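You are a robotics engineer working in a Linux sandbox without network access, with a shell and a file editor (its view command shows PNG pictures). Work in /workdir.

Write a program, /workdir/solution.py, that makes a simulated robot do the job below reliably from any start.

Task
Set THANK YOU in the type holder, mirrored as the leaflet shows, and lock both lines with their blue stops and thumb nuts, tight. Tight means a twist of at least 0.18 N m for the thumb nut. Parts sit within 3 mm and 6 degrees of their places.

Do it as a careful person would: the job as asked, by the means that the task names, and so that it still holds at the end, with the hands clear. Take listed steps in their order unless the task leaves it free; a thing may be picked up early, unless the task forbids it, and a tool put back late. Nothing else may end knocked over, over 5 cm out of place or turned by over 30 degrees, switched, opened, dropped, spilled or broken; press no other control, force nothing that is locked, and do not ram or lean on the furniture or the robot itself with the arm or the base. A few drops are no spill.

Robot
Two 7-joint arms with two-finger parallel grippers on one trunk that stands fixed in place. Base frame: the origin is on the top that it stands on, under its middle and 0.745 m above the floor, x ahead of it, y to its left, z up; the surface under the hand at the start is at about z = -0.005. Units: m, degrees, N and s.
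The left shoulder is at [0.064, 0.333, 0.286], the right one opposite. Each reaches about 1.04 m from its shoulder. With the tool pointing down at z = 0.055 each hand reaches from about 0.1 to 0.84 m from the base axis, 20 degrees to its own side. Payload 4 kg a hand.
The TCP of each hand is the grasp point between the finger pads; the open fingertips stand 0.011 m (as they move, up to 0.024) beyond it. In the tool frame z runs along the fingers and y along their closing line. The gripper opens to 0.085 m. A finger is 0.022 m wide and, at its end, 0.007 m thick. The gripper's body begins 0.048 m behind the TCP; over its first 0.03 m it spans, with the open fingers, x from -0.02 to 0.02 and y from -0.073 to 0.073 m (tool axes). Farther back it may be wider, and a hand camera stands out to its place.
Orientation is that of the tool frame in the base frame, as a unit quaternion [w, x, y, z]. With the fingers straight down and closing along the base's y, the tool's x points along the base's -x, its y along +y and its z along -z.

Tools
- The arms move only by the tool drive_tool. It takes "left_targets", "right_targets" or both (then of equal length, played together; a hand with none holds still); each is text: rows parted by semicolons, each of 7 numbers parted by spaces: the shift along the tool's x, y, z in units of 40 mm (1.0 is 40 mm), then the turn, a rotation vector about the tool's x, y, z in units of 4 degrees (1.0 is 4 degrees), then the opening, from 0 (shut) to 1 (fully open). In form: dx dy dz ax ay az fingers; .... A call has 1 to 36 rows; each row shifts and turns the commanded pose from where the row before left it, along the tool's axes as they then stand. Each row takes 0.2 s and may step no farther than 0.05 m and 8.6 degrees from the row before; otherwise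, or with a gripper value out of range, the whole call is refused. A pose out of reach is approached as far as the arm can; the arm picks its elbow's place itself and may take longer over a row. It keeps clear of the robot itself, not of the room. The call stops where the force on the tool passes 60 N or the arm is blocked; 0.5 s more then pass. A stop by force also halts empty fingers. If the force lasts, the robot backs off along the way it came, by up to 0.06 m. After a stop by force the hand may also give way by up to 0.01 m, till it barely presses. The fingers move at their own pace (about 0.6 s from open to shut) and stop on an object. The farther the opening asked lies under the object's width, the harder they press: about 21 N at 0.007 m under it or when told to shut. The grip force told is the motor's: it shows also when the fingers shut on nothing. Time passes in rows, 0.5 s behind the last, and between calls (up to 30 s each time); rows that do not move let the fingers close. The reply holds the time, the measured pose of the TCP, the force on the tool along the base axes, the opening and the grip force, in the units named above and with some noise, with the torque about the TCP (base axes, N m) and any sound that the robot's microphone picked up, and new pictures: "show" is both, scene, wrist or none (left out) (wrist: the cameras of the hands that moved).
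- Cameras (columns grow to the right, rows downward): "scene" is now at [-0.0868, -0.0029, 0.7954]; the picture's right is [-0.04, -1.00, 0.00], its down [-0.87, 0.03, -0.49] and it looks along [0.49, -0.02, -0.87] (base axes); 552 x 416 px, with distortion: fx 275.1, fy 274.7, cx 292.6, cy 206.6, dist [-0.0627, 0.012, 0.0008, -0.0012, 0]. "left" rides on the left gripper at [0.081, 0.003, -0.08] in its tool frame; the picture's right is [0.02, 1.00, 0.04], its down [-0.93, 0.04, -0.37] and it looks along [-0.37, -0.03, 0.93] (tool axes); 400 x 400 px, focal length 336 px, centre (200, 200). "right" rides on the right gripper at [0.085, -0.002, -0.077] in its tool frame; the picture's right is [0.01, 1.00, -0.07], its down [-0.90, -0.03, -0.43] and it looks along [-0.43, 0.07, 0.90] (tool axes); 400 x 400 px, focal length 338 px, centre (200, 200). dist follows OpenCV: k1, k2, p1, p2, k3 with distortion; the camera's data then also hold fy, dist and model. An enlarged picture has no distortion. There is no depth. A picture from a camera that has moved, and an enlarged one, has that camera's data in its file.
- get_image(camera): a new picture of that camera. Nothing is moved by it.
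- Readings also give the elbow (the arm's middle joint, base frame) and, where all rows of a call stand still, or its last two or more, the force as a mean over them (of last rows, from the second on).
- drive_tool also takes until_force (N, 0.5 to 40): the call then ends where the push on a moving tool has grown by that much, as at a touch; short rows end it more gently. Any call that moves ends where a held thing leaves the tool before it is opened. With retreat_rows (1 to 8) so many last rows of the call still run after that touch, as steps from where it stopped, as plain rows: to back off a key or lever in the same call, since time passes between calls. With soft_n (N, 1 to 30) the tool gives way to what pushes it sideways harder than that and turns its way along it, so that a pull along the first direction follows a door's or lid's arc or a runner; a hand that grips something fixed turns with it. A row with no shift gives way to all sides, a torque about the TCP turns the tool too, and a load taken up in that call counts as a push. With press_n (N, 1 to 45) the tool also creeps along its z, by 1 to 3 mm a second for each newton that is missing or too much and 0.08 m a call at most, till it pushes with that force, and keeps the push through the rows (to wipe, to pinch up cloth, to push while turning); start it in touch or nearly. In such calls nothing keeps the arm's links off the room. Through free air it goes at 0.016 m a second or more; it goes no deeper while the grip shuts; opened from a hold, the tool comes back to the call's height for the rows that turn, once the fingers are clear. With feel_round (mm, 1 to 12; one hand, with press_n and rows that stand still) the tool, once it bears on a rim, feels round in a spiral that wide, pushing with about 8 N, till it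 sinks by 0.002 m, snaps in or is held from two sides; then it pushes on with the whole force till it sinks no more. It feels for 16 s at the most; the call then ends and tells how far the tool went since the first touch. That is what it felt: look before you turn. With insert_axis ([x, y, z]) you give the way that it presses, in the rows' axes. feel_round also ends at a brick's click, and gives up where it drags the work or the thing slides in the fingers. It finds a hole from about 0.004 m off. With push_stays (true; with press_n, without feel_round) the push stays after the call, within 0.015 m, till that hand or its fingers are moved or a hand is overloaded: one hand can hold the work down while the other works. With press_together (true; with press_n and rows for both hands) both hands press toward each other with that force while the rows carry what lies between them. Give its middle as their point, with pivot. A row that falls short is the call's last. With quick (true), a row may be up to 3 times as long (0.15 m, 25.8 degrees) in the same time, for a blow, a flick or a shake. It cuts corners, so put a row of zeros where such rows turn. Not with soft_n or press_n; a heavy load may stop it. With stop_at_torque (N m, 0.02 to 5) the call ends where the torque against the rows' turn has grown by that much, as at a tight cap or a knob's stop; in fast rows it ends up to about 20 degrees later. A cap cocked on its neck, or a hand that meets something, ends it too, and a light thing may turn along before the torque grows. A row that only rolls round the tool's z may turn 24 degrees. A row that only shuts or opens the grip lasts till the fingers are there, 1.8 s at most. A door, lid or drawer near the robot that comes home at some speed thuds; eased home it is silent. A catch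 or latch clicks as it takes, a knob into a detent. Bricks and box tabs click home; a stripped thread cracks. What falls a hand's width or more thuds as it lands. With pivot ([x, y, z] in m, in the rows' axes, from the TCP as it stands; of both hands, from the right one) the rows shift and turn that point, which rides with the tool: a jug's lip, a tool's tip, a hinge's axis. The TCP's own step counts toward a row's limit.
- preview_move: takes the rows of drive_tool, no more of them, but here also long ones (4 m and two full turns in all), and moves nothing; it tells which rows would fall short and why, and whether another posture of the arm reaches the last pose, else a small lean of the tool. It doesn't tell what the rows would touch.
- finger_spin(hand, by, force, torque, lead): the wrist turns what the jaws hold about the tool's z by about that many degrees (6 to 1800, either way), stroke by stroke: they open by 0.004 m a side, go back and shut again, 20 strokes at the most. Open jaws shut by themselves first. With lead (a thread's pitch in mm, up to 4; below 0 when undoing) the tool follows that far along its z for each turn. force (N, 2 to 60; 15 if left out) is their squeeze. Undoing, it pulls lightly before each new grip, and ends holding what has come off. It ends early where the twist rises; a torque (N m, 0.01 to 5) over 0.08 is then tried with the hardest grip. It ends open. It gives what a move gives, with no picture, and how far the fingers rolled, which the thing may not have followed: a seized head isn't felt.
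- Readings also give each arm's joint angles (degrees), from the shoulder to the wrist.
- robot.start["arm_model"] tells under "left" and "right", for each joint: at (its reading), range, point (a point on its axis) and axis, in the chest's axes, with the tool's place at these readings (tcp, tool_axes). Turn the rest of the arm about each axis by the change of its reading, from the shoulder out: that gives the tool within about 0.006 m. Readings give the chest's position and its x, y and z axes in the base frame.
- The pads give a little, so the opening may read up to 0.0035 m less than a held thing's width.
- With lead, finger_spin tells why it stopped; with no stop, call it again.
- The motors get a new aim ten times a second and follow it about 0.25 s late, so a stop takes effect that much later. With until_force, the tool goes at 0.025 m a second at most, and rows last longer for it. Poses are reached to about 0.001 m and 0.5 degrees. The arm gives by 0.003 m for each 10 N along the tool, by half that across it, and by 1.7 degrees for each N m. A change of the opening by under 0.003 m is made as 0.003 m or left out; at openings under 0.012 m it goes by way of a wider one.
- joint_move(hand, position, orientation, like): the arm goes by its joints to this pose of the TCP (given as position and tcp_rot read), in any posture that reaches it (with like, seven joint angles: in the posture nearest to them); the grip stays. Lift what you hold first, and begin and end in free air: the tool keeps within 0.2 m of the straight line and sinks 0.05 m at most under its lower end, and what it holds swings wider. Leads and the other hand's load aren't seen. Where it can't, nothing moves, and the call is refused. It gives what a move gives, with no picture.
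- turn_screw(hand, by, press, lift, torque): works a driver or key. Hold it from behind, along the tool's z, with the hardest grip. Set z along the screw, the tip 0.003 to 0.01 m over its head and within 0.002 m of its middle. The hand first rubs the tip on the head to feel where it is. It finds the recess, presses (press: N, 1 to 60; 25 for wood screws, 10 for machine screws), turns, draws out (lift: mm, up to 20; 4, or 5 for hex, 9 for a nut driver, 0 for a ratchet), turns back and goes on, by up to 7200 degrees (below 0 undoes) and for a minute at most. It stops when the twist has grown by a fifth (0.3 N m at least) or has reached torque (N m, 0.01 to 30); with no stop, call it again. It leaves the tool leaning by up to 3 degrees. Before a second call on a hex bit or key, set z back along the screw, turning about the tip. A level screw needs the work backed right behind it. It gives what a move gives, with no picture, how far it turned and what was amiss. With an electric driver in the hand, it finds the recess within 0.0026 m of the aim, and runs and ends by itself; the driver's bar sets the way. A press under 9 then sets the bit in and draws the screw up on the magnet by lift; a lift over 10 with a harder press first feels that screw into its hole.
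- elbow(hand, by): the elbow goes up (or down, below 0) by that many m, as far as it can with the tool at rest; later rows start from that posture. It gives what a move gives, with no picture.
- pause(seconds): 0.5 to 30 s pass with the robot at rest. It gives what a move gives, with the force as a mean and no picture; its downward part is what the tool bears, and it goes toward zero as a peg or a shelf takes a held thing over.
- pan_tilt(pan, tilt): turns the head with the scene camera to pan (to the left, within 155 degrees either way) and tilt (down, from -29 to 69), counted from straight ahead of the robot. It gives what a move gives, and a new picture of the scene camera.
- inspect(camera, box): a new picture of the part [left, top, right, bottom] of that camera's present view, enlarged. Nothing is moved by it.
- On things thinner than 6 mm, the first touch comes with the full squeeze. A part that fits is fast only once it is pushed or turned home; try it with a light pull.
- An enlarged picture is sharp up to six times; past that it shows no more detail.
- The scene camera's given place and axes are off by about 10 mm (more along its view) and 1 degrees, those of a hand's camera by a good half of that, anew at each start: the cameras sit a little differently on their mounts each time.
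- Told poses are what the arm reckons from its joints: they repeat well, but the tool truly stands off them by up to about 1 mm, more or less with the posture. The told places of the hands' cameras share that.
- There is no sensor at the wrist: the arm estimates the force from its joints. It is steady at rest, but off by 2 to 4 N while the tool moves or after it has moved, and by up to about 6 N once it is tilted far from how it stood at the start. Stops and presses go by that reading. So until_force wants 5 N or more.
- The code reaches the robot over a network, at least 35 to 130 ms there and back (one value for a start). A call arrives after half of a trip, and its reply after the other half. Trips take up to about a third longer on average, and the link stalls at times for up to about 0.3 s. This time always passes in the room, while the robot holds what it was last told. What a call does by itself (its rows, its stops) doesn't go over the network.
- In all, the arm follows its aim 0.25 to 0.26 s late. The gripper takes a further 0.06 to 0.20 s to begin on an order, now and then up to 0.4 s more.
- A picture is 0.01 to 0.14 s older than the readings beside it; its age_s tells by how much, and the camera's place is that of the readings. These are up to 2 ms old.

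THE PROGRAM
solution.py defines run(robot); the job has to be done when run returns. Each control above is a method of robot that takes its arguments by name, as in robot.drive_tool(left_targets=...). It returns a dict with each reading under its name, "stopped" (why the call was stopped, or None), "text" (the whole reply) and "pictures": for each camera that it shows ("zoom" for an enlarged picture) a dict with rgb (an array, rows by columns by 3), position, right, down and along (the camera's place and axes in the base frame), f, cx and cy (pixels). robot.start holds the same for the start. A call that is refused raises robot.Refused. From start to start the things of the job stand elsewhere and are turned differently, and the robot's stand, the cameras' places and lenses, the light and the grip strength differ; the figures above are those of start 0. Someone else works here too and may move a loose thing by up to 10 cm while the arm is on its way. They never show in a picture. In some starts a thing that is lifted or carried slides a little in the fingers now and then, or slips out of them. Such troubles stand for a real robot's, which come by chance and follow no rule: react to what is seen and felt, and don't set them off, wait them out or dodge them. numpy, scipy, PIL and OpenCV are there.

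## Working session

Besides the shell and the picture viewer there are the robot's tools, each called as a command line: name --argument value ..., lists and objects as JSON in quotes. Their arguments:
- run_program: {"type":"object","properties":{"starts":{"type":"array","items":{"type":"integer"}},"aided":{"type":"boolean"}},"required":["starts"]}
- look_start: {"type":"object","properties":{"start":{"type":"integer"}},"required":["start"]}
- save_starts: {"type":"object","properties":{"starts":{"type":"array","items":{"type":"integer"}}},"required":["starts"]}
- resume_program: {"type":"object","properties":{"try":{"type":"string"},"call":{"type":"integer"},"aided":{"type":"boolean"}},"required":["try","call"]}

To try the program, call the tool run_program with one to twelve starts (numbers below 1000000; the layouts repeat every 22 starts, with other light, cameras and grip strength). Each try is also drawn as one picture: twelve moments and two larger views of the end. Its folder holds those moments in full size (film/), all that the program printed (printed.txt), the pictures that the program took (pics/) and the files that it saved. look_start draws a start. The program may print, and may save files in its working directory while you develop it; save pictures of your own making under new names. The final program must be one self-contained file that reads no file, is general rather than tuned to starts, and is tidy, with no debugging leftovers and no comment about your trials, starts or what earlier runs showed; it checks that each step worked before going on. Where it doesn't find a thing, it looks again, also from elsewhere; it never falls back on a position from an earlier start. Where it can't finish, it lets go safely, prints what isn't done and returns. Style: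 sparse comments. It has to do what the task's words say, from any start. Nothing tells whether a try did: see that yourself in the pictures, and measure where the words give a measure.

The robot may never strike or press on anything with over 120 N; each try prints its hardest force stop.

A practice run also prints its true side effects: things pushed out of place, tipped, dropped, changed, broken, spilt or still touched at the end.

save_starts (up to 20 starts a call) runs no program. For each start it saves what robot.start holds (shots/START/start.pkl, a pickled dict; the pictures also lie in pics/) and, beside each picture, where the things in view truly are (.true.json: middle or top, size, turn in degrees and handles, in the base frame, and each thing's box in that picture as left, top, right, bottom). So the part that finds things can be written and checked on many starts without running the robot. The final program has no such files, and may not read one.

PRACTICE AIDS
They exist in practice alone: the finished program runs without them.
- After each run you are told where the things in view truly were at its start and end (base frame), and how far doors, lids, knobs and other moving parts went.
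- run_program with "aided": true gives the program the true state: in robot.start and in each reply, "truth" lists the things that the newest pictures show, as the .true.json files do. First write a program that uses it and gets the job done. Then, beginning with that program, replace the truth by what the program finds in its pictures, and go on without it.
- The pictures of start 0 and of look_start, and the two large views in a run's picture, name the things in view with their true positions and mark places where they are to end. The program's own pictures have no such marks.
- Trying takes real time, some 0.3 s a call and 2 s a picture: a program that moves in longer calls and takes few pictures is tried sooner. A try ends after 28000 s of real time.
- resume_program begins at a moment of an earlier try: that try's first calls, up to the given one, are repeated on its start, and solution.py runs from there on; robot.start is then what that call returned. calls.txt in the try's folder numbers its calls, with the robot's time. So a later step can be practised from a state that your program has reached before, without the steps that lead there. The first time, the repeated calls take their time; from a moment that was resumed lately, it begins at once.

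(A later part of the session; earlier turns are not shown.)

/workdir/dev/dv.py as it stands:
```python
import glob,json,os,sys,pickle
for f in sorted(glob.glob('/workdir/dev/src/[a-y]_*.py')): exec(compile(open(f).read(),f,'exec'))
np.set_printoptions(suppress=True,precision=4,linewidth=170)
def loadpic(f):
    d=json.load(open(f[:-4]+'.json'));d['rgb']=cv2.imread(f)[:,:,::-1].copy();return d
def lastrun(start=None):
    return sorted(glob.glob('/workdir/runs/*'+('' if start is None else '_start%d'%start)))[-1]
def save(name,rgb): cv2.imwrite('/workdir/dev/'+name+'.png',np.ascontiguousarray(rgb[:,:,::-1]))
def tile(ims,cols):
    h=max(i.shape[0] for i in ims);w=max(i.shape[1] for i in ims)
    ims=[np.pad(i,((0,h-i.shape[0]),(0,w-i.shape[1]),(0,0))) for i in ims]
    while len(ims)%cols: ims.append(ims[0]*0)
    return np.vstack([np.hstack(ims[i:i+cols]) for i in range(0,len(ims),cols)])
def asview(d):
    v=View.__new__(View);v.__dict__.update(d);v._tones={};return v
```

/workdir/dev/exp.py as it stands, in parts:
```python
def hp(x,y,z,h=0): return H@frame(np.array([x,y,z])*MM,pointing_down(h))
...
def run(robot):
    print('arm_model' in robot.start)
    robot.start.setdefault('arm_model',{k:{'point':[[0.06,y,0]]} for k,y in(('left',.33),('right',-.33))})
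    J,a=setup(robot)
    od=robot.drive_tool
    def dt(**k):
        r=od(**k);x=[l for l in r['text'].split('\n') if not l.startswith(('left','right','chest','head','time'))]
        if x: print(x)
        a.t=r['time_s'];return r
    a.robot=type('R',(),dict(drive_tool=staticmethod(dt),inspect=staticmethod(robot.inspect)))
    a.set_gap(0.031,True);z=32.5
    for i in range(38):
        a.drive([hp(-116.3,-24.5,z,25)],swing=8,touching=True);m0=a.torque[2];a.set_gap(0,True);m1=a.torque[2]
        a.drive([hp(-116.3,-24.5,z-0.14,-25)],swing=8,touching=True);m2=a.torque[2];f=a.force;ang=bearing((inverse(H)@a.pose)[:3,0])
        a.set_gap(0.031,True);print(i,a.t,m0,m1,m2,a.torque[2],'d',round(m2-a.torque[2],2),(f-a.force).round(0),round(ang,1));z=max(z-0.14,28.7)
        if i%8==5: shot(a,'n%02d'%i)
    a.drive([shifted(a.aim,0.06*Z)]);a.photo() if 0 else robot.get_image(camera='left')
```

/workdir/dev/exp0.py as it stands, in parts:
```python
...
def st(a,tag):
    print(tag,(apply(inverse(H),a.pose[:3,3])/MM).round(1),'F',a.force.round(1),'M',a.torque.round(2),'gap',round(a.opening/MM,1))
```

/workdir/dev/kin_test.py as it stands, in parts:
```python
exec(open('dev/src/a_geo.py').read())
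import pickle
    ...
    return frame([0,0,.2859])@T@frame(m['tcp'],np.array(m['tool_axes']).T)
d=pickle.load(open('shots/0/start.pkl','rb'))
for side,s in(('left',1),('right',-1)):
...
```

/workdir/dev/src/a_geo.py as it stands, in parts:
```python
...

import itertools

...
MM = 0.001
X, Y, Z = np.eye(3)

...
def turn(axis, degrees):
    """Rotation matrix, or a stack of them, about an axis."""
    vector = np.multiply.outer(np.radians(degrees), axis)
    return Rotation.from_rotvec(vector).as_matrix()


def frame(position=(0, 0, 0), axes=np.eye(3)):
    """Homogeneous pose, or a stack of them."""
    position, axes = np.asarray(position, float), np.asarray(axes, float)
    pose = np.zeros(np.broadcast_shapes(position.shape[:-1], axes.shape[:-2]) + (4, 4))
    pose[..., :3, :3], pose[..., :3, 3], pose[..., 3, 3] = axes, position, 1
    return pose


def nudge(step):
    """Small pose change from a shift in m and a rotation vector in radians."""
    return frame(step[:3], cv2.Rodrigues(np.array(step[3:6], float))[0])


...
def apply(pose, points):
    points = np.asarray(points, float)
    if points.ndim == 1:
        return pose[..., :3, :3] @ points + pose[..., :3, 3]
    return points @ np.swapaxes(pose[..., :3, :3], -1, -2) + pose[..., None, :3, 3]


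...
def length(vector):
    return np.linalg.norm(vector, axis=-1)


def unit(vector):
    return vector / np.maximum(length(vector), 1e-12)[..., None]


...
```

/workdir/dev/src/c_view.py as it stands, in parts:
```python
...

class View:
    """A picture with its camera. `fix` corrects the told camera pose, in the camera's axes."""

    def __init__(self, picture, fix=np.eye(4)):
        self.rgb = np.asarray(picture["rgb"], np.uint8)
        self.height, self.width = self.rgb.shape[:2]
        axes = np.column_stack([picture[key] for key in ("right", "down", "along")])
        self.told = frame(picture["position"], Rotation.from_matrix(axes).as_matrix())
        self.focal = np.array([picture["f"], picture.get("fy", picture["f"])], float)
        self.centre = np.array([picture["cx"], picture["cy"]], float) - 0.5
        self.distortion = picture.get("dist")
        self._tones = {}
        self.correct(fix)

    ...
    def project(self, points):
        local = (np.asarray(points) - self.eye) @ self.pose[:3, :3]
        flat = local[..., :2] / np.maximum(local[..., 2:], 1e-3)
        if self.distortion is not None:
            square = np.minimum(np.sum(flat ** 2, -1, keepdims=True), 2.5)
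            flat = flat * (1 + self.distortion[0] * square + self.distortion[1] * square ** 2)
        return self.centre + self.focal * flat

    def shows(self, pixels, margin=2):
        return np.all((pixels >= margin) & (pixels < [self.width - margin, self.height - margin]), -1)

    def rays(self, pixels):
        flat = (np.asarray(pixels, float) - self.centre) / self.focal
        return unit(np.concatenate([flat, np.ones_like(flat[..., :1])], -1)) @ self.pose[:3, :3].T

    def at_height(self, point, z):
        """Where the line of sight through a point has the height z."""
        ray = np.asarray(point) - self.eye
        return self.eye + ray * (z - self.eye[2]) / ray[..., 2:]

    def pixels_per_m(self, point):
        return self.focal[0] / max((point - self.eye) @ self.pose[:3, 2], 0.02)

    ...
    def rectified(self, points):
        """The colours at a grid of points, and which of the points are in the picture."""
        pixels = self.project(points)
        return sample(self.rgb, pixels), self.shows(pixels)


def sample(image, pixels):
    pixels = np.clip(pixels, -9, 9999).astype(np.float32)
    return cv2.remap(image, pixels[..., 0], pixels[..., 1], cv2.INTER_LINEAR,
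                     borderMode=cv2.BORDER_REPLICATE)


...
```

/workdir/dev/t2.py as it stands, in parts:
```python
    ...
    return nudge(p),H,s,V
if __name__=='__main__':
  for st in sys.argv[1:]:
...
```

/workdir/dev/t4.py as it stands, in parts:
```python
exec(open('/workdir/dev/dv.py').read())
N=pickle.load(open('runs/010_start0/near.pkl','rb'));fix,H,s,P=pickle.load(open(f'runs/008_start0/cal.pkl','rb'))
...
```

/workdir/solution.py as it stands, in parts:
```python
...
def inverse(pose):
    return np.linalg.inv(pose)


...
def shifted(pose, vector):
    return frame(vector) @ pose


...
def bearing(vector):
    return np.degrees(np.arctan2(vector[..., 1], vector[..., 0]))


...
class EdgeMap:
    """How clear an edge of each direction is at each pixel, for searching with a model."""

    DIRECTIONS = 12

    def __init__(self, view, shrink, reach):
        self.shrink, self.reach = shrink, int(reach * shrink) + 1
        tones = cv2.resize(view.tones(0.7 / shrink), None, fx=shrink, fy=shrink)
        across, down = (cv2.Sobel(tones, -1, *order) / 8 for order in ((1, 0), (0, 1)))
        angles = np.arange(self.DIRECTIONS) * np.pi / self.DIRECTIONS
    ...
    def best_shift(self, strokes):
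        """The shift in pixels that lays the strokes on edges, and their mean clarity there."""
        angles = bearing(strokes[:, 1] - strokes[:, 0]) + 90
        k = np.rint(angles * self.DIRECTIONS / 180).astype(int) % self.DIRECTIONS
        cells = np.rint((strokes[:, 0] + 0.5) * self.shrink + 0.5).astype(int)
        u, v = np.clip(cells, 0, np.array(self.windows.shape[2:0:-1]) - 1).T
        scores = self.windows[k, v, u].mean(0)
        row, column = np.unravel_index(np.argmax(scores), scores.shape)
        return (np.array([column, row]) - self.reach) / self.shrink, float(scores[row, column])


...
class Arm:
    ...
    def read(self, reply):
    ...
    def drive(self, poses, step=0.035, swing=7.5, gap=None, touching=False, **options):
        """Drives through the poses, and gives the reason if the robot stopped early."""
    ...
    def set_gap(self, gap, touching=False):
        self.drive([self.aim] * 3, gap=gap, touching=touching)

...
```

resume_program --try "014_start0" --call 26 --aided true

```text
start 0: the program ran to its end; ended at 361 s after 162 calls; force stops 0; side effects: none; picture: runs/015_start0/film.png
truly, at the start (base frame, m): letter t type middle [0.449, 0.152, 0.015], turned 76.0 degrees; letter h type middle [0.363, 0.185, 0.007], turned -166.0 degrees; letter a type middle [0.563, -0.002, 0.007], turned 93.0 degrees; letter n type middle [0.625, 0.111, 0.007], turned 153.0 degrees; letter k type middle [0.51, -0.049, 0.007], turned -154.0 degrees; letter y type middle [0.414, -0.128, 0.007], turned -105.0 degrees; letter o type middle [0.45, 0.231, 0.007], turned -159.0 degrees; letter u type middle [0.526, 0.27, 0.007], turned -104.0 degrees; short spacing block middle [0.131, -0.263, 0.004], turned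 -91.0 degrees; end stop middle [0.206, -0.115, 0.004], turned -133.0 degrees; long spacing block middle [0.3, -0.238, 0.004], turned -107.0 degrees; end stop middle [0.224, 0.013, 0.007], turned 120.0 degrees; thumb nut middle [0.289, 0.127, 0.001], turned -111.0 degrees; thumb nut middle [0.423, -0.073, 0.001], turned 105.0 degrees; leaflet middle [0.295, 0.29, 0.121], turned 39.0 degrees; type board middle [0.527, 0.158, -0.001], turned 31.0 degrees
truly, at the end (base frame, m): letter t type middle [0.449, 0.152, 0.015], turned 76.0 degrees; letter h type middle [0.363, 0.185, 0.007], turned -166.0 degrees; letter n type middle [0.625, 0.111, 0.007], turned 153.0 degrees; letter k type middle [0.51, -0.049, 0.007], turned -154.0 degrees; letter y type middle [0.414, -0.128, 0.007], turned -105.0 degrees; letter o type middle [0.45, 0.231, 0.007], turned -159.0 degrees; letter u type middle [0.526, 0.27, 0.007], turned -104.0 degrees; short spacing block middle [0.131, -0.263, 0.004], turned -91.0 degrees; end stop middle [0.341, 0.017, 0.016], turned 39.0 degrees; long spacing block middle [0.3, -0.238, 0.004], turned -107.0 degrees; end stop middle [0.224, 0.013, 0.007], turned 120.0 degrees; thumb nut middle [0.289, 0.127, 0.001], turned -111.0 degrees; thumb nut middle [0.333, 0.01, 0.021], turned 89.0 degrees; type board middle [0.527, 0.158, -0.001], turned 31.0 degrees; leaflet middle [0.295, 0.29, 0.121], turned 39.0 degrees; small tea carton middle [-0.255, -0.591, 0.026], turned 42.0 degrees
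True
0 95.0 0.1 0.12 0.16 0.13 d 0.03 [ 3. -2. -1.] -23.6
1 102.0 0.04 0.01 0.12 0.06 d 0.06 [ 3. -2.  0.] -24.1
2 109.2 -0.02 0.06 0.06 0.03 d 0.03 [ 5. -3.  1.] -24.0
3 117.0 0.19 0.2 0.07 0.01 d 0.06 [ 4. -3.  0.] -24.0
4 124.0 0.06 0.05 0.06 0.04 d 0.02 [ 5. -4. -0.] -24.0
5 131.3 0.16 0.18 0.13 0.11 d 0.02 [ 4. -3.  0.] -24.0
6 138.6 0.06 0.06 0.09 0.04 d 0.05 [ 4. -3. -1.] -23.9
7 145.9 -0.07 0.02 0.25 0.24 d 0.01 [ 4. -2. -2.] -24.0
8 153.1 0.15 0.16 0.07 0.06 d 0.01 [ 3. -0. -1.] -23.9
9 160.1 0.01 0.03 0.12 0.11 d 0.01 [ 3. -4. -1.] -23.7
10 167.3 -0.02 0.01 0.21 0.19 d 0.02 [ 3. -2. -1.] -24.0
11 174.5 0.17 0.13 0.1 0.09 d 0.01 [ 4. -2.  0.] -23.9
12 181.9 0.16 0.15 0.14 0.11 d 0.03 [ 4. -4. -0.] -23.9
13 188.9 0.07 0.11 0.18 0.13 d 0.05 [ 3. -4. -1.] -23.9
14 196.0 0.07 0.04 0.08 0.06 d 0.02 [ 5. -2. -1.] -23.9
15 203.2 0.22 0.24 0.07 0.04 d 0.03 [ 5. -2. -1.] -23.7
16 210.4 0.17 0.17 0.13 0.05 d 0.08 [ 4. -3. -1.] -23.6
17 217.1 0.16 0.15 0.12 0.09 d 0.03 [ 5. -2.  0.] -23.9
18 224.1 0.22 0.26 0.1 0.1 d 0.0 [ 4. -2. -1.] -24.1
19 231.3 0.12 0.1 0.18 0.17 d 0.01 [ 3. -1.  0.] -23.9
20 238.1 0.08 0.06 0.22 0.25 d -0.03 [ 2. -3. -2.] -24.1
21 245.0 0.0 0.01 0.2 0.13 d 0.07 [ 3. -2.  2.] -23.9
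22 252.1 0.04 0.03 0.03 0.0 d 0.03 [ 5. -3.  1.] -23.9
23 259.1 0.12 0.15 0.14 0.12 d 0.02 [ 5. -4.  1.] -23.9
24 266.4 0.26 0.27 0.09 0.05 d 0.04 [ 4. -4.  1.] -23.9
25 273.6 0.1 0.07 0.02 -0.04 d 0.06 [ 5. -3.  1.] -24.0
26 280.6 0.07 0.08 -0.03 -0.02 d -0.01 [ 2. -4. -0.] -24.0
27 288.0 0.05 0.09 0.16 0.15 d 0.01 [ 4. -5.  1.] -24.0
28 295.2 0.03 0.03 0.16 0.17 d -0.01 [ 4. -4.  0.] -23.7
29 302.2 0.15 0.09 0.15 0.1 d 0.05 [ 4. -3.  0.] -24.0
30 310.0 0.19 0.16 0.19 0.19 d 0.0 [ 4. -4.  1.] -23.9
31 316.8 0.09 0.14 0.05 0.06 d -0.01 [ 0. -1.  1.] -23.7
32 324.4 0.06 -0.01 0.15 0.15 d 0.0 [ 5. -3.  0.] -23.9
33 331.6 0.13 0.16 0.14 0.14 d 0.0 [ 6. -4.  1.] -23.6
34 338.9 0.12 0.11 0.14 0.12 d 0.02 [ 4. -4.  0.] -23.9
35 345.9 0.16 0.15 0.24 0.21 d 0.03 [ 5. -3.  0.] -23.7
36 352.5 0.11 0.11 0.16 0.14 d 0.02 [ 6. -2.  0.] -23.9
37 359.7 0.06 0.09 0.3 0.06 d 0.24 [ 5. -5.  1.] -23.2
```

```bash
cd /workdir; python3 - <<'E'
s=open('dev/exp.py').read()
s=s[:s.index("    a.set_gap(0.031,True);z=32.5")]+'''
    z=28.7;a.gap=0.031
    for i,th in enumerate((2,3,4,6,8,10,10,15,20,30,45,45,45,45)):
        a.drive([hp(-116.3,-24.5,z,22)],swing=8,touching=True);m0=a.torque[2];a.set_gap(0,True);m1=a.torque[2];a0=bearing((inverse(H)@a.pose)[:3,0])
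        a.drive([hp(-116.3,-24.5,z,22-th)],swing=3,touching=True);m2=a.torque[2];f=a.force;ang=bearing((inverse(H)@a.pose)[:3,0])
        a.set_gap(0.031,True)
        T=[t for t in robot.get_image(camera='left')['truth'] if t['name']=='thumb nut' and t['centre'][2]>0.01]
        print(th,m0,m1,m2,a.torque[2],'d',round(m2-a.torque[2],2),(f-a.force).round(0),round(a0-ang,1),[(t['yaw'],t['foot_top_z']) for t in T])
    a.drive([shifted(a.aim,0.06*Z)])
'''
open('dev/exp.py','w').write(s)
E
cat dev/src/[a-g]_*.py dev/exp0.py dev/exp.py > solution.py; tail -4 runs/015_start0/calls.txt
```

```text
185 359.7 s drive_tool
186 359.8 s inspect
187 360.9 s drive_tool
188 360.9 s get_image
```

resume_program --try "015_start0" --call 185 --aided true

```text
start 0: the program ran to its end; ended at 450 s after 73 calls; force stops 0; side effects: none; picture: runs/016_start0/film.png
truly, at the start (base frame, m): letter t type middle [0.449, 0.152, 0.015], turned 76.0 degrees; letter h type middle [0.363, 0.185, 0.007], turned -166.0 degrees; letter a type middle [0.563, -0.002, 0.007], turned 93.0 degrees; letter n type middle [0.625, 0.111, 0.007], turned 153.0 degrees; letter k type middle [0.51, -0.049, 0.007], turned -154.0 degrees; letter y type middle [0.414, -0.128, 0.007], turned -105.0 degrees; letter o type middle [0.45, 0.231, 0.007], turned -159.0 degrees; letter u type middle [0.526, 0.27, 0.007], turned -104.0 degrees; short spacing block middle [0.131, -0.263, 0.004], turned -91.0 degrees; end stop middle [0.206, -0.115, 0.004], turned -133.0 degrees; long spacing block middle [0.3, -0.238, 0.004], turned -107.0 degrees; end stop middle [0.224, 0.013, 0.007], turned 120.0 degrees; thumb nut middle [0.289, 0.127, 0.001], turned -111.0 degrees; thumb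 nut middle [0.423, -0.073, 0.001], turned 105.0 degrees; leaflet middle [0.295, 0.29, 0.121], turned 39.0 degrees; type board middle [0.527, 0.158, -0.001], turned 31.0 degrees
truly, at the end (base frame, m): letter t type middle [0.449, 0.152, 0.015], turned 76.0 degrees; letter h type middle [0.363, 0.185, 0.007], turned -166.0 degrees; letter n type middle [0.625, 0.111, 0.007], turned 153.0 degrees; letter k type middle [0.51, -0.049, 0.007], turned -154.0 degrees; letter y type middle [0.414, -0.128, 0.007], turned -105.0 degrees; letter o type middle [0.45, 0.231, 0.007], turned -159.0 degrees; letter u type middle [0.526, 0.27, 0.007], turned -104.0 degrees; short spacing block middle [0.131, -0.263, 0.004], turned -91.0 degrees; end stop middle [0.341, 0.017, 0.016], turned 39.0 degrees; long spacing block middle [0.3, -0.238, 0.004], turned -107.0 degrees; end stop middle [0.224, 0.013, 0.007], turned 120.0 degrees; thumb nut middle [0.289, 0.127, 0.001], turned -111.0 degrees; thumb nut middle [0.333, 0.01, 0.021], turned 89.0 degrees; type board middle [0.527, 0.158, -0.001], turned 31.0 degrees; leaflet middle [0.295, 0.29, 0.121], turned 39.0 degrees; small tea carton middle [-0.255, -0.591, 0.026], turned 42.0 degrees
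True
2 0.12 0.09 0.1 0.11 d -0.01 [ 4. -1.  0.] 2.0 [(90.0, [0.015, 0.027])]
3 0.08 0.09 0.1 0.16 d -0.06 [4. 1. 1.] 3.0 [(90.0, [0.015, 0.027])]
4 0.21 0.21 0.25 0.29 d -0.04 [ 4. -2.  0.] 3.7 [(90.0, [0.015, 0.027])]
6 0.28 0.2 0.33 0.2 d 0.13 [ 4. -1. -0.] 5.7 [(90.0, [0.015, 0.027])]
8 0.17 0.1 0.41 0.17 d 0.24 [5. 1. 1.] 7.6 [(90.0, [0.015, 0.027])]
10 0.11 0.09 0.51 0.22 d 0.29 [ 5. -0.  0.] 9.3 [(89.0, [0.015, 0.027])]
10 0.05 0.08 0.42 0.24 d 0.18 [ 5. -2.  1.] 9.2 [(89.0, [0.015, 0.027])]
15 0.23 0.22 0.29 0.04 d 0.25 [ 2. -1.  1.] 14.0 [(89.0, [0.015, 0.027])]
20 0.16 0.18 0.2 -0.01 d 0.21 [ 3. -2. -0.] 19.9 [(89.0, [0.015, 0.027])]
30 0.1 0.06 0.32 0.21 d 0.11 [ 2. -3.  1.] 29.9 [(89.0, [0.015, 0.027])]
45 0.18 0.06 0.23 0.01 d 0.22 [ 2. -2.  2.] 44.3 [(89.0, [0.015, 0.027])]
45 0.1 0.1 0.48 0.23 d 0.25 [ 1. -2.  1.] 44.4 [(89.0, [0.015, 0.027])]
45 0.02 0.02 0.15 -0.01 d 0.16 [ 0. -3.  1.] 44.4 [(89.0, [0.015, 0.027])]
45 0.21 0.21 0.3 0.13 d 0.17 [ 2. -4. -1.] 44.4 [(89.0, [0.015, 0.027])]
```

```bash
cd /workdir; python3 - <<'E'
s=open('dev/exp.py').read()
s=s[:s.index("    z=28.7;a.gap")]+'''
    z=28.7;a.gap=0.031
    for i,(by,f,tq,lead) in enumerate(((20,15,0.1,0.8),(20,15,0.22,0.8),(20,40,0.3,0.8),(20,40,0.3,0),(30,60,0.4,0.8),(30,60,0.5,0.8),(30,60,0.7,0.8),(30,60,1.0,0.8),(30,60,2,0.8))):
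        a.gap=0.033;a.drive([hp(-116.,-24.5,z,18)],swing=8,touching=True)
        r=a.read(robot.finger_spin(hand='left',by=by,force=f,torque=tq,**(dict(lead=lead) if lead else {})));a.aim=a.pose
        print(by,f,tq,r['time_s'],r['stopped'],[l for l in r['text'].split('\\n') if not l.startswith(('left_','right_','chest','head','time'))]);st(a,round(bearing((inverse(H)@a.pose)[:3,0]),1))
        T=[t for t in robot.get_image(camera='left')['truth'] if t['name']=='thumb nut' and t['centre'][2]>0.01]
        print([(t['yaw'],t['foot_top_z']) for t in T])
    print([k for k in r if not k.startswith(('left_','right_'))])
    a.drive([shifted(a.aim,0.06*Z)])
'''
open('dev/exp.py','w').write(s)
E
cat dev/src/[a-g]_*.py dev/exp0.py dev/exp.py > solution.py
```

```text
(no output)
```

resume_program --try "015_start0" --call 185 --aided true

```text
start 0: the program ran to its end; ended at 435 s after 30 calls; force stops 0; side effects: none; picture: runs/017_start0/film.png
truly, at the start (base frame, m): letter t type middle [0.449, 0.152, 0.015], turned 76.0 degrees; letter h type middle [0.363, 0.185, 0.007], turned -166.0 degrees; letter a type middle [0.563, -0.002, 0.007], turned 93.0 degrees; letter n type middle [0.625, 0.111, 0.007], turned 153.0 degrees; letter k type middle [0.51, -0.049, 0.007], turned -154.0 degrees; letter y type middle [0.414, -0.128, 0.007], turned -105.0 degrees; letter o type middle [0.45, 0.231, 0.007], turned -159.0 degrees; letter u type middle [0.526, 0.27, 0.007], turned -104.0 degrees; short spacing block middle [0.131, -0.263, 0.004], turned -91.0 degrees; end stop middle [0.206, -0.115, 0.004], turned -133.0 degrees; long spacing block middle [0.3, -0.238, 0.004], turned -107.0 degrees; end stop middle [0.224, 0.013,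 0.007], turned 120.0 degrees; thumb nut middle [0.289, 0.127, 0.001], turned -111.0 degrees; thumb nut middle [0.423, -0.073, 0.001], turned 105.0 degrees; leaflet middle [0.295, 0.29, 0.121], turned 39.0 degrees; type board middle [0.527, 0.158, -0.001], turned 31.0 degrees
truly, at the end (base frame, m): letter t type middle [0.449, 0.152, 0.015], turned 76.0 degrees; letter h type middle [0.363, 0.185, 0.007], turned -166.0 degrees; letter n type middle [0.625, 0.111, 0.007], turned 153.0 degrees; letter k type middle [0.51, -0.049, 0.007], turned -154.0 degrees; letter y type middle [0.414, -0.128, 0.007], turned -105.0 degrees; letter o type middle [0.45, 0.231, 0.007], turned -159.0 degrees; letter u type middle [0.526, 0.27, 0.007], turned -104.0 degrees; short spacing block middle [0.131, -0.263, 0.004], turned -91.0 degrees; end stop middle [0.341, 0.017, 0.016], turned 39.0 degrees; long spacing block middle [0.3, -0.238, 0.004], turned -107.0 degrees; end stop middle [0.224, 0.013, 0.007], turned 120.0 degrees; thumb nut middle [0.289, 0.127, 0.001], turned -111.0 degrees; thumb nut middle [0.333, 0.01, 0.021], turned 88.0 degrees; type board middle [0.527, 0.158, -0.001], turned 31.0 degrees; leaflet middle [0.295, 0.29, 0.121], turned 39.0 degrees; small tea carton middle [-0.255, -0.591, 0.026], turned 42.0 degrees
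True
20 15 0.1 373.1 the twist at the wrist rose to the torque asked for ['fingers rolled: 1.0', 'strokes: 2', 'stopped: the twist at the wrist rose to the torque asked for']
15.5 [-115.1  -24.1   28.2] F [-0.8 -0.8  0.4] M [ 0.06 -0.06  0.21] gap 37.7
[(89.0, [0.015, 0.027])]
20 15 0.22 386.0 the twist at the wrist rose to the torque asked for ['fingers rolled: 2.0', 'strokes: 2', 'stopped: the twist at the wrist rose to the torque asked for']
11.9 [-116.6  -24.6   28.4] F [-1.6 -0.7 -0.3] M [ 0.02 -0.2   0.13] gap 37.7
[(88.0, [0.015, 0.027])]
20 40 0.3 392.5 None ['fingers rolled: 20.0', 'strokes: 1']
-2.1 [-116.2  -23.8   28.3] F [-3.  -1.6  0. ] M [ 0.15 -0.53  0.07] gap 37.4
[(88.0, [0.015, 0.027])]
20 40 0.3 398.9 None ['fingers rolled: 20.0', 'strokes: 1']
-1.7 [-115.7  -24.4   28.7] F [-2.6 -0.4 -0.6] M [-0.1  -0.3   0.21] gap 37.7
[(88.0, [0.015, 0.027])]
30 60 0.4 406.1 None ['fingers rolled: 30.0', 'strokes: 1']
-12.2 [-116.   -24.4   29. ] F [-2.6 -1.1  0.4] M [ 0.12 -0.31  0.08] gap 37.4
[(88.0, [0.015, 0.027])]
30 60 0.5 413.6 None ['fingers rolled: 30.0', 'strokes: 1']
-12.0 [-116.1  -24.4   28.2] F [-2.2 -1.6  0.7] M [ 0.25 -0.27  0.22] gap 37.4
[(88.0, [0.015, 0.027])]
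30 60 0.7 420.4 None ['fingers rolled: 30.0', 'strokes: 1']
-11.7 [-116.1  -24.6   29.1] F [-1.6 -0.4 -1.2] M [ 0.06 -0.15  0.01] gap 37.4
[(88.0, [0.015, 0.027])]
30 60 1.0 427.4 None ['fingers rolled: 30.0', 'strokes: 1']
-12.3 [-116.2  -24.3   28.8] F [-1.8 -1.  -0.7] M [ 0.07 -0.24 -0.05] gap 37.4
[(88.0, [0.015, 0.027])]
30 60 2 434.0 None ['fingers rolled: 30.0', 'strokes: 1']
-11.7 [-116.3  -24.8   28.6] F [-1.1 -0.8 -0.4] M [ 0.17 -0.14  0.09] gap 37.4
[(88.0, [0.015, 0.027])]
['stopped', 'text', 'time_s', 'chest position', 'chest axes', 'head pan, tilt', 'fingers rolled', 'strokes', 'truth', 'pictures']
```

```bash
cd /workdir; python3 - <<'E'
import pickle
d=pickle.load(open('shots/0/start.pkl','rb'));print(d['arm_model']['left']['range'],d['arm_model']['right']['range'])
p='dev/src/a_geo.py';s=open(p).read()
s+='''

def box(x, y, z, pose=np.eye(4)):
    """A box between the given bounds, as the pose of its middle and its half sizes."""
    bounds = np.array([x, y, z], float)
    return pose @ frame(bounds.mean(1)), np.ptp(bounds, axis=1) / 2


def moved(pose, boxes):
    return [(pose @ middle, half) for middle, half in boxes]


def screened(points, eye, boxes):
    """Which points are hidden from the eye by the boxes."""
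    hidden = np.zeros(points.shape[:-1], bool)
    for pose, half in boxes:
        start = (points - pose[:3, 3]) @ pose[:3, :3]
        way = (eye - points) @ pose[:3, :3] + 1e-12
        wall = np.sign(way) * (half - 0.05 * MM)
        hidden |= ((-wall - start) / way).max(-1).clip(0) < ((wall - start) / way).min(-1).clip(None, 1)
    return hidden
'''
open(p,'w').write(s)
p='dev/src/c_view.py';s=open(p).read()
s=s.replace("def __init__(self, picture, fix=np.eye(4)):","def __init__(self, picture, fix=np.eye(4), screens=()):")
s=s.replace("        self._tones = {}\n","        self.screens = list(screens)\n        self._tones = {}\n")
s=s.replace('''    def rays(self''','''    def sees(self, points, margin=4):
        return self.shows(self.project(points), margin) & ~screened(points, self.eye, self.screens)

    def rays(self''')
open(p,'w').write(s)
E
cat > dev/src/d_edges.py <<'E'


def strokes_along(lines, spacing):
    """Cuts polylines into short strokes; each is its middle and a point a little farther on."""
    strokes = []
    for line in lines:
        for start, end in itertools.pairwise(np.asarray(line, float)):
            count = max(1, round(length(end - start) / spacing))
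            middles = start + np.outer((np.arange(count) + 0.5) / count, end - start)
            strokes.append(np.stack([middles, middles + 0.1 * spacing * unit(end - start)], 1))
    return np.concatenate(strokes)


def nearest_edges(view, strokes, senses, reach):
    """For strokes in pixels: the normal, the way along it to an edge, and how clear that is."""
    tangent = unit(strokes[:, 1] - strokes[:, 0])
    normal = np.column_stack([tangent[:, 1], -tangent[:, 0]])
    offsets = np.arange(-reach - 1, reach + 1.25, 0.5)
    line = strokes[:, :1] + offsets[:, None] * normal[:, None]
    profile = sum(sample(view.tones(0.9), line + s * tangent[:, None]) for s in (-2, 0, 2)) / 3
    change = profile[:, 2:] - profile[:, :-2]
    strength = np.where(senses[:, None] == 0, length(change) / np.sqrt(3), senses[:, None] * change.mean(-1))
    offsets = offsets[2:-2]
    before, middle, after = strength[:, :-2], strength[:, 1:-1], strength[:, 2:]
    peaks = np.where((middle >= before) & (middle >= after), np.maximum(middle, 0), 0)
    best = np.argmax(np.sqrt(peaks.clip(0, 0.1)) * np.exp(-0.5 * (offsets / reach) ** 2), 1)
    pick = np.arange(len(best)), best
    bend = np.minimum(before[pick] - 2 * middle[pick] + after[pick], -1e-6)
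    offset = offsets[best] + np.clip(0.25 * (before[pick] - after[pick]) / bend, -0.25, 0.25)
    return normal, offset, np.clip((peaks[pick] - 0.008) / 0.02, 0, 1)


class Model:
    """The edges that a thing shows. A stroke's sense is +1 if its left is the brighter side,
    -1 if its right is, and 0 if either may be."""

    def __init__(self, lines_by_sense, spacing, scale, boxes=()):
        groups = {sense: strokes_along(lines, spacing) for sense, lines in lines_by_sense.items()}
        self.strokes = np.concatenate(list(groups.values())) * scale * MM
        self.senses = np.repeat(list(groups), [len(group) for group in groups.values()])
        self.boxes = [(frame(pose[:3, 3] * scale * MM, pose[:3, :3]), half * scale * MM)
                      for pose, half in boxes]

    def facing(self, view, pose):
        return ~screened(self.strokes[:, 0], (view.eye - pose[:3, 3]) @ pose[:3, :3], self.boxes)

    def fit(self, view, pose, spreads, reaches=(6, 4, 3, 2), axes=np.eye(3)):
        """Moves the model onto the edges of a picture. The spreads tell how far it is expected
        to shift (mm) along the axes and to turn (degrees) about them."""
        spreads = np.concatenate([np.multiply(spreads[:3], MM), np.radians(spreads[3:])])
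        pivot = frame(pose[:3, 3], axes)
        inner, values = inverse(pivot) @ pose, np.zeros(6)
        for reach in [*reaches, None]:
            poses = np.array([pivot @ nudge((values + 1e-3 * step) * spreads) @ inner
                              for step in np.eye(7, 6, -1)])
            seen = self.facing(view, poses[0]) & view.sees(apply(poses[0], self.strokes[:, 0]))
            if seen.sum() < 12:
                return Sighting(self, poses[0], 0.0, 0)
            pixels = view.project(apply(poses[0], self.strokes[seen]))
            normal, offset, weight = nearest_edges(view, pixels, self.senses[seen], reach or 3)
            if reach is None:
                return Sighting(self, poses[0], float(np.mean(weight * (abs(offset) < 1.3))), seen.sum())
            shifts = view.project(apply(poses[1:], self.strokes[seen, 0])) - pixels[:, 0]
            slopes, change = np.sum(shifts * normal, -1).T / 1e-3, np.zeros(6)
            for width in (reach, reach / 2, reach / 3):
                trust = weight / (1 + ((offset - slopes @ change) / width) ** 2) ** 2 / EDGE_NOISE ** 2
                change = np.linalg.solve(slopes.T @ (slopes * trust[:, None]) + np.eye(6),
                                         slopes.T @ (offset * trust) - values)
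            values = values + change


@dataclass(eq=False)
class Sighting:
    """A model at a pose, with the share of its visible strokes that lie on edges."""

    shape: Model
    pose: np.ndarray
    share: float
    count: int
    legible: bool = True

    @property
    def place(self):
        return self.pose[:3, 3]

    @property
    def merit(self):
        return (self.share - 0.55) * np.sqrt(self.count)


class EdgeMap:
    """How clear an edge of each direction is at each pixel, for searching with a model."""

    DIRECTIONS = 12

    def __init__(self, view, shrink, reach):
        self.shrink, self.reach = shrink, int(reach * shrink) + 1
        tones = cv2.resize(view.tones(0.7 / shrink), None, fx=shrink, fy=shrink)
        across, down = (cv2.Sobel(tones, -1, *order) / 8 for order in ((1, 0), (0, 1)))
        angles = np.arange(self.DIRECTIONS) * np.pi / self.DIRECTIONS
        slopes = np.stack([length(across * np.cos(a) + down * np.sin(a)) for a in angles])
        steepest = slopes.max(0)
        sharp = steepest - cv2.morphologyEx(steepest, cv2.MORPH_OPEN, np.ones((7, 7)))
        maps = sharp ** 2 / (sharp ** 2 + 0.03 ** 2) * (slopes / (steepest + 1e-9)) ** 8
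        margin = self.reach + 1
        maps = np.pad(maps.astype(np.float32), ((0, 0), (margin, margin), (margin, margin)))
        side = 2 * self.reach + 1
        self.windows = np.lib.stride_tricks.sliding_window_view(maps, (side, side), (1, 2))

    def best_shift(self, strokes):
        """The shift in pixels that lays the strokes on edges, and their mean clarity there."""
        angles = bearing(strokes[:, 1] - strokes[:, 0]) + 90
        k = np.rint(angles * self.DIRECTIONS / 180).astype(int) % self.DIRECTIONS
        cells = np.rint((strokes[:, 0] + 0.5) * self.shrink + 0.5).astype(int)
        u, v = np.clip(cells, 0, np.array(self.windows.shape[2:0:-1]) - 1).T
        scores = self.windows[k, v, u].mean(0)
        row, column = np.unravel_index(np.argmax(scores), scores.shape)
        return (np.array([column, row]) - self.reach) / self.shrink, float(scores[row, column])
E
sed -i 's/^import itertools$/import itertools\nfrom dataclasses import dataclass/' dev/src/a_geo.py
sed -i 's/^class View:$/EDGE_NOISE = 1.0\n\n\nclass View:/' dev/src/c_view.py
cat > dev/src/f_parts.py <<'E'


# ---------------------------------------------------------------- the parts
# Sizes are nominal, in mm. A part's frame lies in its middle, with the holder's axes when set.

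BODY_DEPTH, TYPE_HEIGHT, RELIEF, BLOCK_HEIGHT = 21.5, 22.0, 1.6, 19.0
STOP_LENGTH, STOP_HEAD, STOP_PLATE, STOP_HOLE = 46.5, 14.1, 8.0, -11.3
NUT_RADIUS, NUT_HEIGHT = 12.3, 12.0
BLOCK_WIDTHS = {"short spacing block": 10.0, "long spacing block": 26.0}

# Width and clockwise outline of each letter; outlines that start at x = 0 are mirrored there.
LETTERS = {
    "T": (15.2, "0,8 6,8 6,5 1.5,5 1.5,-8 0,-8"),
    "H": (16.6, "0,1.5 4.1,1.5 4.1,7.9 7.1,7.9 7.1,-7.9 4.1,-7.9 4.1,-1.5 0,-1.5"),
    "A": (18.8, "0,8 1.4,8 8.6,-8.1 5.3,-8.1 3.8,-5 0,-5; 0,-2 2.5,-2 0,3.6"),
    "N": (17.4, "7.6,7.9 7.6,-7.9 4.55,-7.9 4.55,3.3 -4.3,-7.9 -7.6,-7.9 -7.6,7.9 -4.55,7.9 "
                "-4.55,-3.3 4.3,7.9 7.6,7.9"),
    "K": (16.2, "7,7.9 7,-7.9 3.9,-7.9 3.9,-3 1.7,-1 -3.6,-8.1 -7.5,-8.1 -0.4,1.2 -7.7,8.1 "
                "-3.1,8.1 3.9,1.3 3.9,7.9 7,7.9"),
    "Y": (18.0, "0,1.5 5,8.1 7.9,8.1 7.9,6.8 1.55,-1.7 1.55,-8 0,-8"),
    "O": (18.4, "0,8.1 3,7.7 5.6,6.45 7.4,4.5 8.1,2.1 8.1,-2.1 7.4,-4.5 5.6,-6.45 3,-7.7 0,-8.1; "
                "0,-5.05 2.2,-4.7 3.7,-4 5,-2.3 5,2.3 3.7,4 2.2,4.7 0,5.05"),
    "U": (17.0, "0,-4.9 1.7,-4.65 3.2,-3.85 4.4,-2.2 4.4,8 7.4,8 7.4,-2.2 6.75,-4.35 5.25,-6.15 "
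                "2.8,-7.6 0,-8"),
}
LINES = (["short spacing block", *"THANK"], ["long spacing block", *"YOU"])
UPRIGHT = np.eye(3)
ON_A_SIDE = [turn(X, 90), turn(Y, 90), turn(X, -90), turn(Y, -90)]


def prism(profile):
    """The edges of a profile (x, z) drawn out to the depth of the type."""
    front, back = ([(x, y, z) for x, z in profile + profile[:1]] for y in (-BODY_DEPTH / 2, BODY_DEPTH / 2))
    return [front, back, *zip(front[1:], back[1:])]


def circle(x, z, radius):
    return turn(Z, np.linspace(0, 360, int(4 * radius) + 1)) @ [radius, 0, z] + x * X


class Shape(Model):
    """A kind of part: also how it can rest, and the turns that leave it looking the same."""

    def __init__(self, name, colour, lines, boxes, rests, symmetries, scale):
        super().__init__(lines, 1.6, scale, boxes)
        self.name, self.colour, self.rests = name, colour, rests
        self.symmetries = frame(axes=symmetries)
        self.half = -self.strokes[:, 0].min(0)

    def foot(self, pose):
        return apply(pose, self.strokes[:, 0])[..., 2].min(-1)

    def has_colour(self, view, pose):
        inside = np.concatenate([apply(middle, half * CUBE * 0.6) for middle, half in self.boxes])
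        red, green, blue = view.rectified(apply(pose, inside)[None])[0][0].T + 4.0
        warmth = np.log(red / blue)
        if self.colour == "blue":
            return np.median(warmth) < -0.35
        if self.colour == "brass":
            return np.percentile(warmth, 85) > 0.55
        return -0.3 < np.percentile(warmth, 25) < 0.5


def make_shapes(scale):
    def block(width, height):
        x, z = width / 2, height / 2
        return prism([(-x, -z), (x, -z), (x, z), (-x, z)]), [box((-x, x), across, (-z, z))]

    across, shapes = (-BODY_DEPTH / 2, BODY_DEPTH / 2), []
    for name, (width, text) in LETTERS.items():
        glyph = [np.array([[*point.split(","), TYPE_HEIGHT / 2 + RELIEF] for point in line.split()], float)
                 for line in text.split(";")]
        glyph += [line[::-1] * [-1, 1, 1] for line in glyph if line[0, 0] == 0]
        edges, boxes = block(width, TYPE_HEIGHT)
        turns = turn(Z, [0, 180] if name in "HNO" else [0])
        rests = [UPRIGHT, *ON_A_SIDE[:4 // len(turns)], turn(X, 180)]
        shapes.append(Shape(name, "brass", {0: edges, -1: glyph}, boxes, rests, turns, scale))
    for name, width in BLOCK_WIDTHS.items():
        edges, boxes = block(width, BLOCK_HEIGHT)
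        turns = [UPRIGHT, turn(Z, 180), turn(X, 180), turn(Y, 180)]
        shapes.append(Shape(name, "grey", {0: edges}, boxes, [UPRIGHT, *ON_A_SIDE[:2]], turns, scale))

    x, z = STOP_LENGTH / 2, BLOCK_HEIGHT / 2
    neck, plate = x - STOP_HEAD, STOP_PLATE - z
    edges = prism([(-x, -z), (x, -z), (x, z), (neck, z), (neck, plate), (-x, plate)])
    edges += [circle(STOP_HOLE, level, 3.7) for level in (plate, -z)]
    boxes = [box((neck, x), across, (-z, z)), box((-x, x), across, (-z, plate))]
    shapes.append(Shape("stop", "blue", {0: edges}, boxes, [UPRIGHT, *ON_A_SIDE, turn(Y, 199)], [UPRIGHT], scale))

    z = NUT_HEIGHT / 2
    edges = [circle(0, level, radius) for level in (z, -z) for radius in (11.7, 4.0)]
    x, y, _ = turn(Z, 11.25) @ (11.6 * X)
    boxes = [box((-x, x), (-y, y), (-z, z), frame(axes=axes)) for axes in turn(Z, np.arange(8) * 22.5)]
    shapes.append(Shape("nut", "grey", {0: edges}, boxes, [UPRIGHT, ON_A_SIDE[1]],
                        turn(Z, np.arange(0, 360, 20)), scale))
    return {shape.name: shape for shape in shapes}


def settle(view, found, levels):
    """Sets a part flat on the nearest level, if the picture agrees."""
    shape, pose = found.shape, found.pose
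    up = max(((rest @ twin[:3, :3])[2] for rest in shape.rests for twin in shape.symmetries),
             key=lambda axis: axis @ pose[2, :3])
    righting = Rotation.align_vectors([Z], [pose[:3, :3] @ up])[0]
    axes = righting.as_matrix() @ pose[:3, :3]
    level = min(levels, key=lambda z: abs(z - shape.foot(pose)))
    start = frame(view.at_height(found.place, level - shape.foot(frame(axes=axes))), axes)
    flat = shape.fit(view, start, [3, 3, 0.01, 0.01, 0.01, 5], (4, 3, 2))
    allowance = 0.15 if np.degrees(righting.magnitude()) < 4 else 0.03
    return flat if flat.share > found.share - allowance else found


def recognise(view, point, shapes, levels):
    """The part that stands near a point of a close-up, or None."""
    density = view.pixels_per_m(point)
    edges = EdgeMap(view, min(1.0, 1300 / density), 0.016 * density)

    def guesses(shape, rest):
        middle = view.at_height(point, levels[0] - shape.foot(frame(axes=rest)))
        repeats = sum(rest[2] @ twin[:3, :3] @ rest[2] > 0.99 for twin in shape.symmetries)
        tried = []
        for pose in frame(middle, turn(Z, np.arange(0, 360 / repeats, 6)) @ rest):
            strokes = shape.strokes[shape.facing(view, pose)]
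            shift, clarity = edges.best_shift(view.project(apply(pose, strokes)))
            pose[:3, 3] = view.at_height(view.eye + view.rays(view.project(middle) + shift), middle[2])
            tried.append(((clarity - 0.15) * len(strokes) ** 0.4, shape, pose))
        scores = np.array([guess[0] for guess in tried])
        peaks = np.flatnonzero(scores >= ndimage.maximum_filter1d(scores, 5, mode="wrap"))
        return [tried[k] for k in peaks if shape.has_colour(view, tried[k][2])]

    found = []
    for rests, number in ((slice(1), 6), (slice(1, None), 24)):
        ranked = sorted((guess for shape in shapes for rest in shape.rests[rests]
                         for guess in guesses(shape, rest)), key=lambda guess: -guess[0])
        for (_, shape, pose), tilt in itertools.product(ranked[:number], (0.3, 8)):
            loose = shape.fit(view, pose, [5, 5, 5, tilt, tilt, 6], (7, 7, 5, 4, 3, 2))
            if shape.has_colour(view, loose.pose) and -6 * MM < shape.foot(loose.pose) - min(levels) < 0.04:
                found.append(settle(view, loose, levels))
        best = max(found, key=lambda sighting: sighting.merit, default=None)
        if best and best.share > 0.88:
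            break
    if not best or best.share < 0.6:
        return None
    best.legible = best.shape.colour != "brass" or unit(view.eye - best.place) @ best.pose[:3, 2] > 0.3
    return best
E
sed -i 's/^X, Y, Z = np.eye(3)$/X, Y, Z = np.eye(3)\nCUBE = np.array(list(itertools.product((-1, 0, 1), repeat=3)))/' dev/src/a_geo.py
cat > dev/t5.py <<'E'
exec(open('/workdir/dev/dv.py').read())
import time
def overlay(v,f,size=None,col=(255,0,0)):
    im=v.rgb.copy()
    for f in (f if isinstance(f,list) else [f]):
      if f:
        for q in v.project(apply(f.pose,f.shape.strokes[f.shape.facing(v,f.pose),0])): cv2.circle(im,tuple(np.rint(q).astype(int)),1,col,-1)
    return im if size is None else cv2.resize(im,(size,size),interpolation=cv2.INTER_AREA)
def nm(n): return n[7].upper() if 'letter' in n else {'end stop':'stop','thumb nut':'nut'}.get(n,n)
def job(f):
    D=pickle.load(open(f,'rb'));fix,H,s,P=pickle.load(open(f.replace('data','cal'),'rb'));S=make_shapes(s);tab=H[2,3]-15.9*MM*s;out=[]
    for k,p in D['zoom']:
        t=D['truth'][k];v=View(p,fix);c=np.array(t['centre']);t0=time.time()
        r=recognise(v,c+np.random.uniform(-.006,.006,3)*[1,1,0],S.values(),[tab,tab+.0083]);dt=time.time()-t0
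        ok=r is not None and r.shape.name==nm(t['name'])
        txt=f"{f.split('start')[1].split('/')[0]} {nm(t['name'])[:6]} t{t['tilt']}>"+(f"{r.shape.name[:6]} {r.share:.2f} t{np.degrees(np.arccos(r.pose[2,2].clip(-1,1))):.0f} z{(r.shape.foot(r.pose)-t['foot_top_z'][0])/MM:.0f}" if r else 'None')
        good=ok and r.share>0.8 and abs(np.degrees(np.arccos(r.pose[2,2].clip(-1,1)))-t['tilt'])<3 and abs(r.shape.foot(r.pose)-t['foot_top_z'][0])<.003 and t['tilt']==0
        im=overlay(v,r)[67:333,67:333].copy();cv2.putText(im,txt,(2,14),0,.45,(255,255,255),1)
        out.append((good,r.share if r else 0,im,txt,dt))
    return out
if __name__=='__main__':
    from multiprocessing import Pool
    O=sum(Pool(2).map(job,sorted(glob.glob('runs/00[89]*/data.pkl'))),[])
    print(len(O),sum(o[0] for o in O),np.percentile([o[1] for o in O],[5,25,50]),np.percentile([o[4] for o in O],[50,95]))
    save('a',tile([o[2] for o in O if not o[0]][:30],6))
E
OMP_NUM_THREADS=1 python3 dev/t5.py
```

```text
[[-175.0, 175.0], [-126.0, 126.0], [-175.0, 175.0], [2.0, 145.0], [-175.0, 175.0], [-117.0, 117.0], [-175.0, 175.0]] [[-175.0, 175.0], [-126.0, 126.0], [-175.0, 175.0], [2.0, 145.0], [-175.0, 175.0], [-117.0, 117.0], [-175.0, 175.0]]
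130 93 [0.6939 0.8815 0.9271] [0.2484 1.2078]
```

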